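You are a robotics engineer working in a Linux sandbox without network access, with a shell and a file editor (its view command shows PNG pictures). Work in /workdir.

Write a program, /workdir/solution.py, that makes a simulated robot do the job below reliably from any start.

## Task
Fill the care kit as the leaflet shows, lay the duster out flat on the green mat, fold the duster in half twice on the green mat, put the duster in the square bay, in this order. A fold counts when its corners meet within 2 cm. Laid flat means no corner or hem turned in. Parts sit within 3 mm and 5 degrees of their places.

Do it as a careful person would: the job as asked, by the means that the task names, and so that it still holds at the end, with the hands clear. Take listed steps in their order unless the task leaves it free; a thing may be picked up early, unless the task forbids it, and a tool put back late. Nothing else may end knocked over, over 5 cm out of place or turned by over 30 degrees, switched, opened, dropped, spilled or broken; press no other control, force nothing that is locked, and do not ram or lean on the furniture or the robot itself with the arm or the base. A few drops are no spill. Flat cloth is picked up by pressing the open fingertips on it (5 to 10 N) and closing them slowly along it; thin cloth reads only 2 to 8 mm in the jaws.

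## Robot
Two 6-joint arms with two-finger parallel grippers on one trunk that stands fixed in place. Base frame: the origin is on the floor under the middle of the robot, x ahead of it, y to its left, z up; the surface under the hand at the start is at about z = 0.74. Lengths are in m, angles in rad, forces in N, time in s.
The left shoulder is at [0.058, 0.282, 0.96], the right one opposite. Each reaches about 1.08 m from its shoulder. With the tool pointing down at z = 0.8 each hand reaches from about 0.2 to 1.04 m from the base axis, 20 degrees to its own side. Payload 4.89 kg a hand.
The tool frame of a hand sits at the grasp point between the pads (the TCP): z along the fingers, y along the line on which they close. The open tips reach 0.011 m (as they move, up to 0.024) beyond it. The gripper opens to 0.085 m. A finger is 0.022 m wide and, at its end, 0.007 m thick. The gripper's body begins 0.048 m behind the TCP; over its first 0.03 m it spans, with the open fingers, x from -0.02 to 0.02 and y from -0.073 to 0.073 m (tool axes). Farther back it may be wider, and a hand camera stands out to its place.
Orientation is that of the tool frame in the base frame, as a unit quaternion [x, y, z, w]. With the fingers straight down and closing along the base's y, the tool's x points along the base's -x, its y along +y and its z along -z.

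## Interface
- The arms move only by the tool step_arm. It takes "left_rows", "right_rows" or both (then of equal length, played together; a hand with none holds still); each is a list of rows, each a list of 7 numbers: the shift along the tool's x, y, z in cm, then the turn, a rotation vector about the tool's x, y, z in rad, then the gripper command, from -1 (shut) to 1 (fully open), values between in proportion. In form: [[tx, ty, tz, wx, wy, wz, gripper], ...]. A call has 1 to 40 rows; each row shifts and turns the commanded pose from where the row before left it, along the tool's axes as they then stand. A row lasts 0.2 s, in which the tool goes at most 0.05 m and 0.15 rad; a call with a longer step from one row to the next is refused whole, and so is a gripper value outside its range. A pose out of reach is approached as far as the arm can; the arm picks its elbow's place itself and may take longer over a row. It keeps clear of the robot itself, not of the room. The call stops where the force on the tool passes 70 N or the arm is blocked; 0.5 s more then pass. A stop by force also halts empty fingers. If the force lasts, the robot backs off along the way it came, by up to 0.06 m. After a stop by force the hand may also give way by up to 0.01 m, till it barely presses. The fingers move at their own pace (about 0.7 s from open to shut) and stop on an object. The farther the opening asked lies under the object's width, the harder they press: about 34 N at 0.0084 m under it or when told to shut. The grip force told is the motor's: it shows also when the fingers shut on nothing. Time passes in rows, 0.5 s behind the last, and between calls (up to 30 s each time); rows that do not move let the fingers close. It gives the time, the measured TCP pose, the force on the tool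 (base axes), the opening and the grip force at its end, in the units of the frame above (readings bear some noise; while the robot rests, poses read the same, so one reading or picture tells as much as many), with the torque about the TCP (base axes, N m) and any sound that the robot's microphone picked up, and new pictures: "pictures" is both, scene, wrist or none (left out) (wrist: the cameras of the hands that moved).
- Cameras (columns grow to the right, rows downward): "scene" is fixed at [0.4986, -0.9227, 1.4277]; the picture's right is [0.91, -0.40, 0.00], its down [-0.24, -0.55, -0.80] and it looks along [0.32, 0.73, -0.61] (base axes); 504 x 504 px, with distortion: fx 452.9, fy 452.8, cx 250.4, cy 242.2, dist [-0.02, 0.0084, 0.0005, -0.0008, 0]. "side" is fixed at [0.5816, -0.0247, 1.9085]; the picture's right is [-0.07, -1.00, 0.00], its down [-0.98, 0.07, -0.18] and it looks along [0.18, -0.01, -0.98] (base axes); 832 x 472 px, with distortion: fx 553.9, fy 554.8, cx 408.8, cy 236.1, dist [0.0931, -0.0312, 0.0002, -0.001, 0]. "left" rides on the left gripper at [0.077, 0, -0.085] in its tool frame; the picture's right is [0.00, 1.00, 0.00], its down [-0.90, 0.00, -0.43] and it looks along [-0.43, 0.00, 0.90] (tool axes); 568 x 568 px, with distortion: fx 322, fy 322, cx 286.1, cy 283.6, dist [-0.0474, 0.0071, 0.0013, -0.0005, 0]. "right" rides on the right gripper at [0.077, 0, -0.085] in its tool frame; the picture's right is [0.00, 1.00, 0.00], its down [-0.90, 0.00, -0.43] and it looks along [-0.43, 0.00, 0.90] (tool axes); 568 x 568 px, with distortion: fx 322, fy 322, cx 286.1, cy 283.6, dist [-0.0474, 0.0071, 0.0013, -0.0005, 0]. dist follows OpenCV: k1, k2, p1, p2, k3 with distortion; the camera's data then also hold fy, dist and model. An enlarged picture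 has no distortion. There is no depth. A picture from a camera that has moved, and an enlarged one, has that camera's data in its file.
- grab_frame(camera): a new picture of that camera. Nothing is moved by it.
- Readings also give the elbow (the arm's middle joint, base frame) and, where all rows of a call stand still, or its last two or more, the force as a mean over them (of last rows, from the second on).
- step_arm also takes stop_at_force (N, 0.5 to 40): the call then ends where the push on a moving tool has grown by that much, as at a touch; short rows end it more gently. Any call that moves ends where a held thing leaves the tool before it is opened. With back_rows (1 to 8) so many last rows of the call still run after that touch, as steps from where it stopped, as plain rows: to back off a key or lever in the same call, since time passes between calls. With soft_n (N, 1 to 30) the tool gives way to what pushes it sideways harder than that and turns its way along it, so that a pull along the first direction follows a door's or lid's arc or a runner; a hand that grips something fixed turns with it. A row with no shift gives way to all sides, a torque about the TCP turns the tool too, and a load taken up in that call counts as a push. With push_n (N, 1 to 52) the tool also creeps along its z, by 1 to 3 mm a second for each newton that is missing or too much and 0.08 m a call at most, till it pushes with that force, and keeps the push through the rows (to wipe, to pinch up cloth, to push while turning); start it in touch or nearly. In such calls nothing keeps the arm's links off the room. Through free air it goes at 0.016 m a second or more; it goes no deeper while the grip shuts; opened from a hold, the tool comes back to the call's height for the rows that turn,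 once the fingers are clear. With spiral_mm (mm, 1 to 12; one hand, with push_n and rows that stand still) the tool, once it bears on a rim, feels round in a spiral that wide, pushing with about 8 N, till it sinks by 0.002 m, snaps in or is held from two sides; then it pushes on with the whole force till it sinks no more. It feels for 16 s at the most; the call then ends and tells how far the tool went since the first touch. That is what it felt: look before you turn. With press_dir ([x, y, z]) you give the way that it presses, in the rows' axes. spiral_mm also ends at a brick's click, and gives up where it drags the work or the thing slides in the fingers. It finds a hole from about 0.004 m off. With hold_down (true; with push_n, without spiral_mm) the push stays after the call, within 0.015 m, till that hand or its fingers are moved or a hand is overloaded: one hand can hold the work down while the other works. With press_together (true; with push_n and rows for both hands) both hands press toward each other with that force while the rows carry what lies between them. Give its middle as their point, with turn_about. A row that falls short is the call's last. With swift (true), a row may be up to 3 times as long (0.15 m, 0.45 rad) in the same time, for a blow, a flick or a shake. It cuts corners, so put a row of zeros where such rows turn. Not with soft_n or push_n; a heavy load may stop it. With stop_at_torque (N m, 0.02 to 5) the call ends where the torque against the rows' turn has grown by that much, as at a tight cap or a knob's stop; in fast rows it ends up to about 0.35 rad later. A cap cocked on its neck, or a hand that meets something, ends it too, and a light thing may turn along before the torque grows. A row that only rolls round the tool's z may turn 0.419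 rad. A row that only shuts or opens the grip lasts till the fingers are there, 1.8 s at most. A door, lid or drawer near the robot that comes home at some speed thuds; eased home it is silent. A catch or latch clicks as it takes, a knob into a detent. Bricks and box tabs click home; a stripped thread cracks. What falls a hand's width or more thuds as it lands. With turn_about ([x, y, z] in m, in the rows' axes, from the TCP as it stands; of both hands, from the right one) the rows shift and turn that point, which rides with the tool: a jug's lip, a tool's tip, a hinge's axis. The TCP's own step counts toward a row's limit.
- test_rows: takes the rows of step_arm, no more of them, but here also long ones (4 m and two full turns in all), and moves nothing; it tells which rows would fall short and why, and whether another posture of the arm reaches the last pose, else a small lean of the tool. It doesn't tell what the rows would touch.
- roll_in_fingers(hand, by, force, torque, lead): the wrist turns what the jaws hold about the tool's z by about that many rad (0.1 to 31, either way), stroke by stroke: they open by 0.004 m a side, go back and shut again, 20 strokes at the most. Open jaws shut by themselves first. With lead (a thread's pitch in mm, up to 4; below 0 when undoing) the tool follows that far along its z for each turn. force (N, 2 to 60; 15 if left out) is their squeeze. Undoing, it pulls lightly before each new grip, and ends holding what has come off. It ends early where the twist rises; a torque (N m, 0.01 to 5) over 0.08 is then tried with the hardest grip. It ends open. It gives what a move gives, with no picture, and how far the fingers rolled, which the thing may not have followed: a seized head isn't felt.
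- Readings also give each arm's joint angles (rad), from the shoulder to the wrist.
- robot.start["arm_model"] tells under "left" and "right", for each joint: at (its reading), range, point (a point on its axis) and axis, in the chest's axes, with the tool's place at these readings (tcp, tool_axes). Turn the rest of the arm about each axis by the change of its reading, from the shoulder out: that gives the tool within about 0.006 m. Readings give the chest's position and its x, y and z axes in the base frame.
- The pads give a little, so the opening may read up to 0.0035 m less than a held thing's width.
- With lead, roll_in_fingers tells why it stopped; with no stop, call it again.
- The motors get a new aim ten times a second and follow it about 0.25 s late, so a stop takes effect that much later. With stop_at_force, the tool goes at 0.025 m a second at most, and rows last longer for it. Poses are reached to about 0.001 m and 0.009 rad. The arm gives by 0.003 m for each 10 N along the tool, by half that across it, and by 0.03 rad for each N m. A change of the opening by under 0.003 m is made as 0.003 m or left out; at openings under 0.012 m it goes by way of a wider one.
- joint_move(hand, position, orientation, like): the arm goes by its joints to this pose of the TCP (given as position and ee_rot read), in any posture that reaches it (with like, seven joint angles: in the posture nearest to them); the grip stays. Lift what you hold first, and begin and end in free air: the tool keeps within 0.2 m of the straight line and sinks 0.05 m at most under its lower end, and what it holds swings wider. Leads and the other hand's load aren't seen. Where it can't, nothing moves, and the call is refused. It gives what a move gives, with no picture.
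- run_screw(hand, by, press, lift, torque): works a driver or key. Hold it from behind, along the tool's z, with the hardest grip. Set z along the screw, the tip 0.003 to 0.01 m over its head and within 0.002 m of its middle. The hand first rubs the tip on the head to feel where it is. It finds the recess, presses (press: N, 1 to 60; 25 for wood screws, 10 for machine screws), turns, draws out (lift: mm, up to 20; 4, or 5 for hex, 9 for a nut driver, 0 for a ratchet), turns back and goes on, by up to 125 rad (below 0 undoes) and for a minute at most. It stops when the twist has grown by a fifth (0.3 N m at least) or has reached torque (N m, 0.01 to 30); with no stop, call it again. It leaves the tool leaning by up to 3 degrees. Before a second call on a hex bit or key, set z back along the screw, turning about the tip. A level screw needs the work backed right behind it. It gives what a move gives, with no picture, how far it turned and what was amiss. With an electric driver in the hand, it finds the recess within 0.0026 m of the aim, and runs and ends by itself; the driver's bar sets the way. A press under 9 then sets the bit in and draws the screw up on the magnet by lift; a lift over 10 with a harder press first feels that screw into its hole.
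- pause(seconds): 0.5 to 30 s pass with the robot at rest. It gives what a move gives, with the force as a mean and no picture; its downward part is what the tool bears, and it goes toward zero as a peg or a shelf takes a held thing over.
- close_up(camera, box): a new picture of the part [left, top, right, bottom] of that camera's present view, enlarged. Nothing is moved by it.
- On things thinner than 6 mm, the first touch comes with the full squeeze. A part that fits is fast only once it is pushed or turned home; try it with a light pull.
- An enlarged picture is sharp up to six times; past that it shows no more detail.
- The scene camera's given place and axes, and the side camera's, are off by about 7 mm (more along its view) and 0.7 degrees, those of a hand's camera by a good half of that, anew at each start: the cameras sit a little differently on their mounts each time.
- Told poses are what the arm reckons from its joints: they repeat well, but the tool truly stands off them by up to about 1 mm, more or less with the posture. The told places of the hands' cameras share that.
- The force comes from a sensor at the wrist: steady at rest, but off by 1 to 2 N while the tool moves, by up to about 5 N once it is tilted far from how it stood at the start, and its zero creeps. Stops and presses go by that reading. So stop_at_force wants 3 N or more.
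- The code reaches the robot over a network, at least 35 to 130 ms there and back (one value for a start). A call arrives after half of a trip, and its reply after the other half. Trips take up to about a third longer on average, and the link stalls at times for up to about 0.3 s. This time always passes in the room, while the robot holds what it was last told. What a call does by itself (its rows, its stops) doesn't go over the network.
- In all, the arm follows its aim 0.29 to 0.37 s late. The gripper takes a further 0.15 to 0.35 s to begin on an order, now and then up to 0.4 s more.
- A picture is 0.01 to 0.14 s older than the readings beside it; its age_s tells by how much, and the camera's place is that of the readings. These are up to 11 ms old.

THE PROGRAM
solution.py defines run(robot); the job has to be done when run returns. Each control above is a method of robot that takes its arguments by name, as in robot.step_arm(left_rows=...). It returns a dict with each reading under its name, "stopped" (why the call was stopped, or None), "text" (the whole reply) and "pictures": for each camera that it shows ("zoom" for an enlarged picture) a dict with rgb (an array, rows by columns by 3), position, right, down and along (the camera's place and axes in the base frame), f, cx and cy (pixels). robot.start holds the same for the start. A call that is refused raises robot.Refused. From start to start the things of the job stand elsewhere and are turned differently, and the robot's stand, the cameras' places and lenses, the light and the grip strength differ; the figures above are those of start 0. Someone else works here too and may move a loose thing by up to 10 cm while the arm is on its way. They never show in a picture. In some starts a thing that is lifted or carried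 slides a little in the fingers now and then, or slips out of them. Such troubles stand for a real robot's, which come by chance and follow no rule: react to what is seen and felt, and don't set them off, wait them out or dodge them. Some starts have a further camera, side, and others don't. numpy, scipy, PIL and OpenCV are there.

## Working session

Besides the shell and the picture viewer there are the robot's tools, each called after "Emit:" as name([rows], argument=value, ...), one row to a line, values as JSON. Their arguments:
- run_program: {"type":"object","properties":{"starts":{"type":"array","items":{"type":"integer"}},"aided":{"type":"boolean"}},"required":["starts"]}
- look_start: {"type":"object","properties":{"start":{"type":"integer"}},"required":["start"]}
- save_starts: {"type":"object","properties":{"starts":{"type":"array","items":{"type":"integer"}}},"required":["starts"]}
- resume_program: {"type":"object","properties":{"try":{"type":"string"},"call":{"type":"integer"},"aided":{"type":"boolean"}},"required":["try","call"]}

Start 0 reads:
clock: 0.0
left_position: [0.5239, 0.2783, 1.0814]
left_ee_rot: [0.0, 1.0, 0.0, 0.0]
left_wrist_force: [0.0, 0.0, 0.0]
left_ft_torque: [0.0, 0.0, 0.0]
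left_gripper_width: 0.0852
left_grasp_force: 0.0
left_joint angles: [0.016, -0.049, 0.0, 1.777, 1.728, 1.571, 0.016]
left_elbow: [0.0389, 0.4129, 1.384]
right_position: [0.6329, -0.1743, 1.0297]
right_ee_rot: [0.0, 1.0, 0.001, 0.0]
right_wrist_force: [0.0, 0.0, 0.0]
right_ft_torque: [0.0, 0.0, 0.0]
right_gripper_width: 0.0852
right_grasp_force: 0.2
right_joint angles: [0.188, 0.305, 0.0, 1.506, 1.812, 1.569, 0.188]
right_elbow: [0.1839, -0.3889, 1.365]
chest position: [0.0001, 0.0001, 0.9599]
chest axes: [[1.0, 0.0, 0.0], [0.0, 1.0, 0.0], [0.0, 0.0, 1.0]]
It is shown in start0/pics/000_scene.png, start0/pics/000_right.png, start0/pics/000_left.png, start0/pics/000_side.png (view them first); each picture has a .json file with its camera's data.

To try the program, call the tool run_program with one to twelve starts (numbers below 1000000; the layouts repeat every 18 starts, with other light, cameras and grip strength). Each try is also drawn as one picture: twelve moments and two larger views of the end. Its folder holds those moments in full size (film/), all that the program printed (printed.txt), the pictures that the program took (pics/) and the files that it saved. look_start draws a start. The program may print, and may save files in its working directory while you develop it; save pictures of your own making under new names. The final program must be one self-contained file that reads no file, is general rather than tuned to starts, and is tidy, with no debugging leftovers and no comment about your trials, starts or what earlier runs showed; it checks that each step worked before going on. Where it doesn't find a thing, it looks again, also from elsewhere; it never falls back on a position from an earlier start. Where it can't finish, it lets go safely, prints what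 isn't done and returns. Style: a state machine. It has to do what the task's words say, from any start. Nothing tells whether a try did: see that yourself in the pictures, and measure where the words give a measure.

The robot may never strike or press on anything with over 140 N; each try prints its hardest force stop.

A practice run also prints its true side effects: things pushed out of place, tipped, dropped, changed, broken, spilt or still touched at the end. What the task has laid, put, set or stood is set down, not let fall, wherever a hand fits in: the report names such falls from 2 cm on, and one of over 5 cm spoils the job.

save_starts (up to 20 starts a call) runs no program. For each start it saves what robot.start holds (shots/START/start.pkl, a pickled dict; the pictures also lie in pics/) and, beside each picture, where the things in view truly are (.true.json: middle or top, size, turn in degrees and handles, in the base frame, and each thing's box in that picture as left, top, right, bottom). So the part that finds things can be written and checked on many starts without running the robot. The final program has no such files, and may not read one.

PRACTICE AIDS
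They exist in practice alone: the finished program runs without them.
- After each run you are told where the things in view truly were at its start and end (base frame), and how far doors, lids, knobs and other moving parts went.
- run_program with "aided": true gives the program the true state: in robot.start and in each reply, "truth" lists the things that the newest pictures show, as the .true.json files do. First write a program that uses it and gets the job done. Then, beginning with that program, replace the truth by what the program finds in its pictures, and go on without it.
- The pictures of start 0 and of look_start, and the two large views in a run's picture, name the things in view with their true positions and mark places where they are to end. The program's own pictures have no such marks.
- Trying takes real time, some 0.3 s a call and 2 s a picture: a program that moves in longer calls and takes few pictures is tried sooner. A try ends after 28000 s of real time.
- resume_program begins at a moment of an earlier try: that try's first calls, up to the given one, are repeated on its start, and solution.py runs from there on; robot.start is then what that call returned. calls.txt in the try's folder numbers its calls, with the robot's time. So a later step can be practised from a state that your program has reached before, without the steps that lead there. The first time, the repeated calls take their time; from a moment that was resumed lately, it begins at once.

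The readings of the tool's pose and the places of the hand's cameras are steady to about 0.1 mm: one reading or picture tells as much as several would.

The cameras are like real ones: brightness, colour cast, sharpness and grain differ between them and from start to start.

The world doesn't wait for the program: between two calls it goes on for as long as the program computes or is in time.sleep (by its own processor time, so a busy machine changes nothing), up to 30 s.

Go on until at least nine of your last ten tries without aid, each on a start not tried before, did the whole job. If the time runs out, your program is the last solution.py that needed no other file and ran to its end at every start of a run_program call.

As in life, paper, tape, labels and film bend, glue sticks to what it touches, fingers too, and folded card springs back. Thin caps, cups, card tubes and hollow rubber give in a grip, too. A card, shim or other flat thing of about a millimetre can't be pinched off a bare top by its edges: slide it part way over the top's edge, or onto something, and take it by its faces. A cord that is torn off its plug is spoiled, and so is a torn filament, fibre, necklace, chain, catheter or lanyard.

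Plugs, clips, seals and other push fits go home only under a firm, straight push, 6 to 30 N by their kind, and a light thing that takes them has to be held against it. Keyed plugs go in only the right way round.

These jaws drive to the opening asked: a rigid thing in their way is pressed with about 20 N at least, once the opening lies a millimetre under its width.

```bash
cd /workdir && ls -laR . | head -50 && cat start0/pics/*.json && nproc && free -g && python3 -c "import numpy, scipy, cv2, PIL; print(numpy.__version__, scipy.__version__, cv2.__version__, PIL.__version__)"
```

```text
.:
total 16
drwxr-xr-x  4 agent agent 4096 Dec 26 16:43 .
drwxr-xr-x 22 root  root  4096 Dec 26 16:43 ..
drwxr-xr-x  2 agent agent 4096 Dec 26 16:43 pics
drwxr-xr-x  3 agent agent 4096 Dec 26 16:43 start0

./pics:
total 8
drwxr-xr-x 2 agent agent 4096 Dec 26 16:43 .
drwxr-xr-x 4 agent agent 4096 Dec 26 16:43 ..

./start0:
total 12
drwxr-xr-x 3 agent agent 4096 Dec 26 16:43 .
drwxr-xr-x 4 agent agent 4096 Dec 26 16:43 ..
drwxr-xr-x 2 agent agent 4096 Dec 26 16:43 pics

./start0/pics:
total 1620
drwxr-xr-x 2 agent agent   4096 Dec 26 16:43 .
drwxr-xr-x 3 agent agent   4096 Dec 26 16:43 ..
-rw-r--r-- 1 agent agent    276 Jan  1  1970 000_left.json
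-rw-r--r-- 1 agent agent 378547 Jan  1  1970 000_left.png
-rw-r--r-- 1 agent agent    272 Jan  1  1970 000_right.json
-rw-r--r-- 1 agent agent 384431 Jan  1  1970 000_right.png
-rw-r--r-- 1 agent agent    276 Jan  1  1970 000_scene.json
-rw-r--r-- 1 agent agent 406995 Jan  1  1970 000_scene.png
-rw-r--r-- 1 agent agent    278 Jan  1  1970 000_side.json
-rw-r--r-- 1 agent agent 458104 Jan  1  1970 000_side.png
{"position": [0.4469, 0.2783, 1.1666], "right": [-0.0004, 1.0, -0.0018], "down": [0.9029, 0.0011, 0.4297], "along": [0.4297, -0.0015, -0.9029], "f": 322.0, "cx": 286.1, "cy": 283.6, "fy": 322.0, "dist": [-0.0474, 0.0071, 0.0013, -0.0005, 0], "model": "radial", "age_s": 0.038}{"position": [0.5569, -0.1751, 1.1143], "right": [-0.0009, 1.0, -0.0004], "down": [0.9032, 0.001, 0.4294], "along": [0.4294, 0.0, -0.9032], "f": 322.0, "cx": 286.1, "cy": 283.6, "fy": 322.0, "dist": [-0.0474, 0.0071, 0.0013, -0.0005, 0], "model": "radial", "age_s": 0.022}{"position": [0.4986, -0.9227, 1.4277], "right": [0.9148, -0.4038, 0.0], "down": [-0.2448, -0.5547, -0.7952], "along": [0.3211, 0.7275, -0.6063], "f": 452.9, "cx": 250.4, "cy": 242.2, "fy": 452.8, "dist": [-0.02, 0.0084, 0.0005, -0.0008, 0], "model": "radial", "age_s": 0.058}{"position": [0.5816, -0.0247, 1.9085], "right": [-0.0725, -0.9974, 0.0], "down": [-0.9807, 0.0713, -0.1818], "along": [0.1813, -0.0132, -0.9833], "f": 553.9, "cx": 408.8, "cy": 236.1, "fy": 554.8, "dist": [0.0931, -0.0312, 0.0002, -0.001, 0], "model": "radial", "age_s": 0.088}2
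               total        used        free      shared  buff/cache   available
Mem:               3           0           3           0           0           3
Swap:              0           0           0
2.3.5 1.16.1 4.12.0 12.3.0
```

View /workdir/start0/pics/000_scene.png

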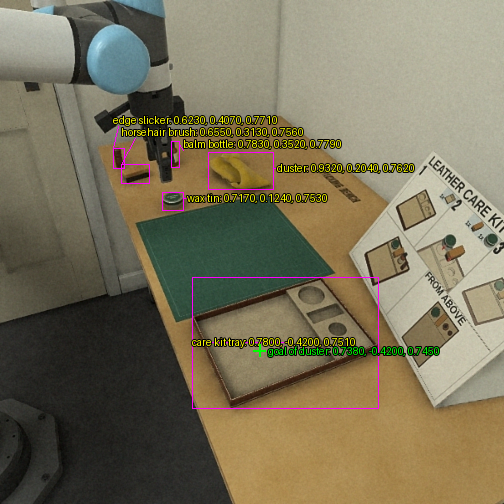

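View /workdir/start0/pics/000_side.png

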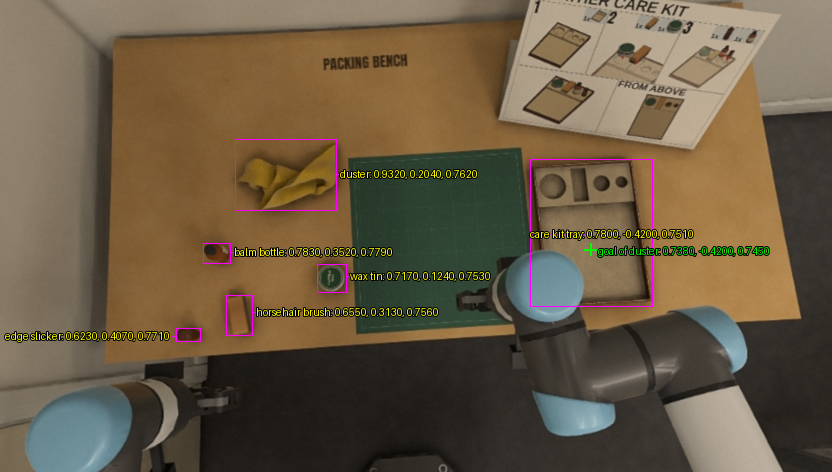

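View /workdir/start0/pics/000_left.png

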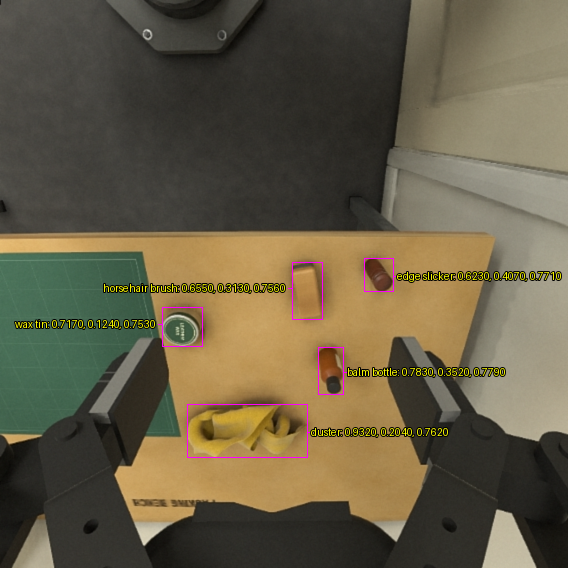

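View /workdir/start0/pics/000_right.png

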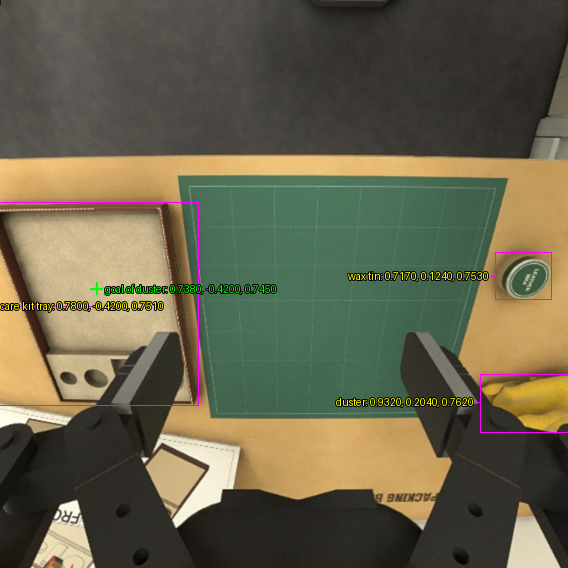

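Emit:
save_starts(starts=[0,1,2,3,4,5,6,7,8,9,10,11,12,13,14,15,16,17])

```text
shots/0: start.pkl, pics/000_scene.true.json, pics/000_right.true.json, pics/000_left.true.json, pics/000_side.true.json
shots/1: start.pkl, pics/000_scene.true.json, pics/000_right.true.json, pics/000_left.true.json, pics/000_side.true.json
shots/2: start.pkl, pics/000_scene.true.json, pics/000_right.true.json, pics/000_left.true.json, pics/000_side.true.json
shots/3: start.pkl, pics/000_scene.true.json, pics/000_right.true.json, pics/000_left.true.json, pics/000_side.true.json
shots/4: start.pkl, pics/000_scene.true.json, pics/000_right.true.json, pics/000_left.true.json, pics/000_side.true.json
shots/5: start.pkl, pics/000_scene.true.json, pics/000_right.true.json, pics/000_left.true.json, pics/000_side.true.json
shots/6: start.pkl, pics/000_scene.true.json, pics/000_right.true.json, pics/000_left.true.json, pics/000_side.true.json
shots/7: start.pkl, pics/000_scene.true.json, pics/000_right.true.json, pics/000_left.true.json, pics/000_side.true.json
shots/8: start.pkl, pics/000_scene.true.json, pics/000_right.true.json, pics/000_left.true.json, pics/000_side.true.json
shots/9: start.pkl, pics/000_scene.true.json, pics/000_right.true.json, pics/000_left.true.json, pics/000_side.true.json
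shots/10: start.pkl, pics/000_scene.true.json, pics/000_right.true.json, pics/000_left.true.json, pics/000_side.true.json
shots/11: start.pkl, pics/000_scene.true.json, pics/000_right.true.json, pics/000_left.true.json, pics/000_side.true.json
shots/12: start.pkl, pics/000_scene.true.json, pics/000_right.true.json, pics/000_left.true.json, pics/000_side.true.json
shots/13: start.pkl, pics/000_scene.true.json, pics/000_right.true.json, pics/000_left.true.json, pics/000_side.true.json
shots/14: start.pkl, pics/000_scene.true.json, pics/000_right.true.json, pics/000_left.true.json, pics/000_side.true.json
shots/15: start.pkl, pics/000_scene.true.json, pics/000_right.true.json, pics/000_left.true.json, pics/000_side.true.json
shots/16: start.pkl, pics/000_scene.true.json, pics/000_right.true.json, pics/000_left.true.json, pics/000_side.true.json
shots/17: start.pkl, pics/000_scene.true.json, pics/000_right.true.json, pics/000_left.true.json, pics/000_side.true.json
```

```bash
cd /workdir && ls shots/0 shots/0/pics && cat shots/0/pics/000_side.true.json && python3 -c "
import pickle
s=pickle.load(open('shots/0/start.pkl','rb'))
for k,v in s.items():
    if k=='pictures':
        for c,p in v.items(): print(c,{a:(b if a!='rgb' else b.shape) for a,b in p.items()})
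    else: print(k,':',v)
"; for i in $(seq 0 17); do echo $i $(ls shots/$i/pics/*.png); done
```

```text
shots/0:
pics
start.pkl

shots/0/pics:
000_left.json
000_left.png
000_left.true.json
000_right.json
000_right.png
000_right.true.json
000_scene.json
000_scene.png
000_scene.true.json
000_side.json
000_side.png
000_side.true.json
{"time_s": 0.0, "things": [{"name": "wax tin", "centre": [0.717, 0.124, 0.753], "size": [0.055, 0.055, 0.026], "yaw": -7.0, "tilt": 0, "foot_top_z": [0.74, 0.766], "box": [317, 264, 346, 292]}, {"name": "horsehair brush", "centre": [0.655, 0.313, 0.756], "size": [0.032, 0.076, 0.032], "yaw": 100.0, "tilt": 0, "foot_top_z": [0.74, 0.772], "box": [226, 295, 252, 335]}, {"name": "balm bottle", "centre": [0.783, 0.352, 0.779], "size": [0.034, 0.034, 0.078], "yaw": 119.0, "tilt": 0, "foot_top_z": [0.74, 0.818], "box": [203, 243, 230, 263]}, {"name": "edge slicker", "centre": [0.623, 0.407, 0.771], "size": [0.024, 0.024, 0.062], "yaw": -7.0, "tilt": 0, "foot_top_z": [0.74, 0.802], "box": [176, 328, 200, 341]}, {"name": "duster", "centre": [0.932, 0.204, 0.762], "corners": [[0.94, 0.323, 0.745], [0.868, 0.265, 0.768], [0.92, 0.109, 0.756], [1.024, 0.117, 0.741]], "top_z": 0.82, "own_corners": [[0.94, 0.323, 0.745], [0.909, 0.206, 0.741], [1.024, 0.117, 0.741], [0.875, 0.274, 0.76]], "lies_open": 0.2, "box": [235, 139, 336, 210]}, {"name": "green mat", "top": [0.79, -0.11, 0.74], "size": [0.38, 0.38], "yaw": -90.0}, {"name": "square bay", "top": [0.738, -0.42, 0.745], "size": [0.2, 0.205], "yaw": -90.0}, {"name": "care kit tray", "centre": [0.78, -0.42, 0.751], "size": [0.21, 0.3, 0.022], "yaw": -90.0, "tilt": 0, "foot_top_z": [0.74, 0.762], "box": [530, 159, 652, 306]}]}stopped : None
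text : clock: 0.0
left_position: [0.5239, 0.2783, 1.0814]
left_ee_rot: [0.0, 1.0, 0.0, 0.0]
left_wrist_force: [0.0, 0.0, 0.0]
left_ft_torque: [0.0, 0.0, 0.0]
left_gripper_width: 0.0852
left_grasp_force: 0.0
left_joint angles: [0.016, -0.049, 0.0, 1.777, 1.728, 1.571, 0.016]
left_elbow: [0.0389, 0.4129, 1.384]
right_position: [0.6329, -0.1743, 1.0297]
right_ee_rot: [0.0, 1.0, 0.001, 0.0]
right_wrist_force: [0.0, 0.0, 0.0]
right_ft_torque: [0.0, 0.0, 0.0]
right_gripper_width: 0.0852
right_grasp_force: 0.2
right_joint angles: [0.188, 0.305, 0.0, 1.506, 1.812, 1.569, 0.188]
right_elbow: [0.1839, -0.3889, 1.365]
chest position: [0.0001, 0.0001, 0.9599]
chest axes: [[1.0, 0.0, 0.0], [0.0, 1.0, 0.0], [0.0, 0.0, 1.0]]
clock : 0.0
left_position : [0.5239, 0.2783, 1.0814]
left_ee_rot : [0.0, 1.0, 0.0, 0.0]
left_wrist_force : [0.0, 0.0, 0.0]
left_ft_torque : [0.0, 0.0, 0.0]
left_gripper_width : 0.0852
left_grasp_force : 0.0
left_joint angles : [0.016, -0.049, 0.0, 1.777, 1.728, 1.571, 0.016]
left_elbow : [0.0389, 0.4129, 1.384]
right_position : [0.6329, -0.1743, 1.0297]
right_ee_rot : [0.0, 1.0, 0.001, 0.0]
right_wrist_force : [0.0, 0.0, 0.0]
right_ft_torque : [0.0, 0.0, 0.0]
right_gripper_width : 0.0852
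right_grasp_force : 0.2
right_joint angles : [0.188, 0.305, 0.0, 1.506, 1.812, 1.569, 0.188]
right_elbow : [0.1839, -0.3889, 1.365]
chest position : [0.0001, 0.0001, 0.9599]
chest axes : [[1.0, 0.0, 0.0], [0.0, 1.0, 0.0], [0.0, 0.0, 1.0]]
scene {'position': array([ 0.4986, -0.9227,  1.4277]), 'right': array([ 0.9148, -0.4038,  0.    ]), 'down': array([-0.2448, -0.5547, -0.7952]), 'along': array([ 0.3211,  0.7275, -0.6063]), 'f': 452.9, 'cx': 250.4, 'cy': 242.2, 'fy': 452.8, 'dist': array([-0.02  ,  0.0084,  0.0005, -0.0008,  0.    ]), 'model': 'radial', 'age_s': 0.058, 'rgb': (504, 504, 3)}
right {'position': array([ 0.5569, -0.1751,  1.1143]), 'right': array([-9.e-04,  1.e+00, -4.e-04]), 'down': array([0.9032, 0.001 , 0.4294]), 'along': array([ 0.4294,  0.    , -0.9032]), 'f': 322.0, 'cx': 286.1, 'cy': 283.6, 'fy': 322.0, 'dist': array([-0.0474,  0.0071,  0.0013, -0.0005,  0.    ]), 'model': 'radial', 'age_s': 0.022, 'rgb': (568, 568, 3)}
left {'position': array([0.4469, 0.2783, 1.1666]), 'right': array([-4.0e-04,  1.0e+00, -1.8e-03]), 'down': array([0.9029, 0.0011, 0.4297]), 'along': array([ 0.4297, -0.0015, -0.9029]), 'f': 322.0, 'cx': 286.1, 'cy': 283.6, 'fy': 322.0, 'dist': array([-0.0474,  0.0071,  0.0013, -0.0005,  0.    ]), 'model': 'radial', 'age_s': 0.038, 'rgb': (568, 568, 3)}
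side {'position': array([ 0.5816, -0.0247,  1.9085]), 'right': array([-0.0725, -0.9974,  0.    ]), 'down': array([-0.9807,  0.0713, -0.1818]), 'along': array([ 0.1813, -0.0132, -0.9833]), 'f': 553.9, 'cx': 408.8, 'cy': 236.1, 'fy': 554.8, 'dist': array([ 0.0931, -0.0312,  0.0002, -0.001 ,  0.    ]), 'model': 'radial', 'age_s': 0.088, 'rgb': (472, 832, 3)}
arm_model : {'left': {'at': [0.01641, -0.04939, 0.0, 1.7764, 1.72718, 1.5708, 0.01571], 'range': [[-2.96706, 2.96706], [-1.65806, 1.95477], [0.0, 0.0], [0.03491, 2.86234], [-1.15192, 4.76475], [-2.96706, 2.96706], [-3.05433, 3.05433]], 'point': [[0.06, 0.42, 0.0], [0.0577, 0.282, 0.0], [0.0577, 0.282, 0.0], [0.0389, 0.4133, 0.4245], [0.4261, 0.407, 0.3635], [0.424, 0.28, 0.3635], [0.524, 0.2784, 0.2635]], 'axis': [[0.0, 0.0, -1.0], [0.0164, 0.9999, 0.0], [0.0, 0.0, 0.0], [0.0164, 0.9999, 0.0], [-0.0164, -0.9999, 0.0], [0.9999, -0.0164, 0.0001], [-0.0001, 0.0, 1.0]], 'slides': [False, False, False, False, False, False, False], 'tcp': [0.524, 0.2784, 0.1214], 'tool_axes': [[-1.0, 0.0007, -0.0001], [0.0007, 1.0, 0.0], [0.0001, 0.0, -1.0]]}, 'right': {'at': [0.18815, 0.30578, 0.0, 1.5057, 1.8113, 1.56957, 0.18815], 'range': [[-2.96706, 2.96706], [-1.65806, 1.95477], [0.0, 0.0], [0.03491, 2.86234], [-1.15192, 4.76475], [-2.96706, 2.96706], [-3.05433, 3.05433]], 'point': [[0.06, -0.42, 0.0], [0.0342, -0.2844, 0.0], [0.0342, -0.2844, 0.0], [0.1844, -0.3892, 0.4053], [0.5584, -0.318, 0.3118], [0.5346, -0.1933, 0.3118], [0.6328, -0.1744, 0.2118]], 'axis': [[0.0, 0.0, 1.0], [-0.187, 0.9824, 0.0], [0.0, 0.0, 0.0], [-0.187, 0.9824, 0.0], [0.187, -0.9824, 0.0], [-0.9824, -0.187, 0.0002], [-0.0004, 0.0011, -1.0]], 'slides': [False, False, False, False, False, False, False], 'tcp': [0.6328, -0.1743, 0.0698], 'tool_axes': [[-1.0, 0.0,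 0.0004], [0.0, 1.0, 0.0011], [-0.0004, 0.0011, -1.0]]}}
0 shots/0/pics/000_left.png shots/0/pics/000_right.png shots/0/pics/000_scene.png shots/0/pics/000_side.png
1 shots/1/pics/000_left.png shots/1/pics/000_right.png shots/1/pics/000_scene.png shots/1/pics/000_side.png
2 shots/2/pics/000_left.png shots/2/pics/000_right.png shots/2/pics/000_scene.png shots/2/pics/000_side.png
3 shots/3/pics/000_left.png shots/3/pics/000_right.png shots/3/pics/000_scene.png shots/3/pics/000_side.png
4 shots/4/pics/000_left.png shots/4/pics/000_right.png shots/4/pics/000_scene.png shots/4/pics/000_side.png
5 shots/5/pics/000_left.png shots/5/pics/000_right.png shots/5/pics/000_scene.png shots/5/pics/000_side.png
6 shots/6/pics/000_left.png shots/6/pics/000_right.png shots/6/pics/000_scene.png shots/6/pics/000_side.png
7 shots/7/pics/000_left.png shots/7/pics/000_right.png shots/7/pics/000_scene.png shots/7/pics/000_side.png
8 shots/8/pics/000_left.png shots/8/pics/000_right.png shots/8/pics/000_scene.png shots/8/pics/000_side.png
9 shots/9/pics/000_left.png shots/9/pics/000_right.png shots/9/pics/000_scene.png shots/9/pics/000_side.png
10 shots/10/pics/000_left.png shots/10/pics/000_right.png shots/10/pics/000_scene.png shots/10/pics/000_side.png
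11 shots/11/pics/000_left.png shots/11/pics/000_right.png shots/11/pics/000_scene.png shots/11/pics/000_side.png
12 shots/12/pics/000_left.png shots/12/pics/000_right.png shots/12/pics/000_scene.png shots/12/pics/000_side.png
13 shots/13/pics/000_left.png shots/13/pics/000_right.png shots/13/pics/000_scene.png shots/13/pics/000_side.png
14 shots/14/pics/000_left.png shots/14/pics/000_right.png shots/14/pics/000_scene.png shots/14/pics/000_side.png
15 shots/15/pics/000_left.png shots/15/pics/000_right.png shots/15/pics/000_scene.png shots/15/pics/000_side.png
16 shots/16/pics/000_left.png shots/16/pics/000_right.png shots/16/pics/000_scene.png shots/16/pics/000_side.png
17 shots/17/pics/000_left.png shots/17/pics/000_right.png shots/17/pics/000_scene.png shots/17/pics/000_side.png
```

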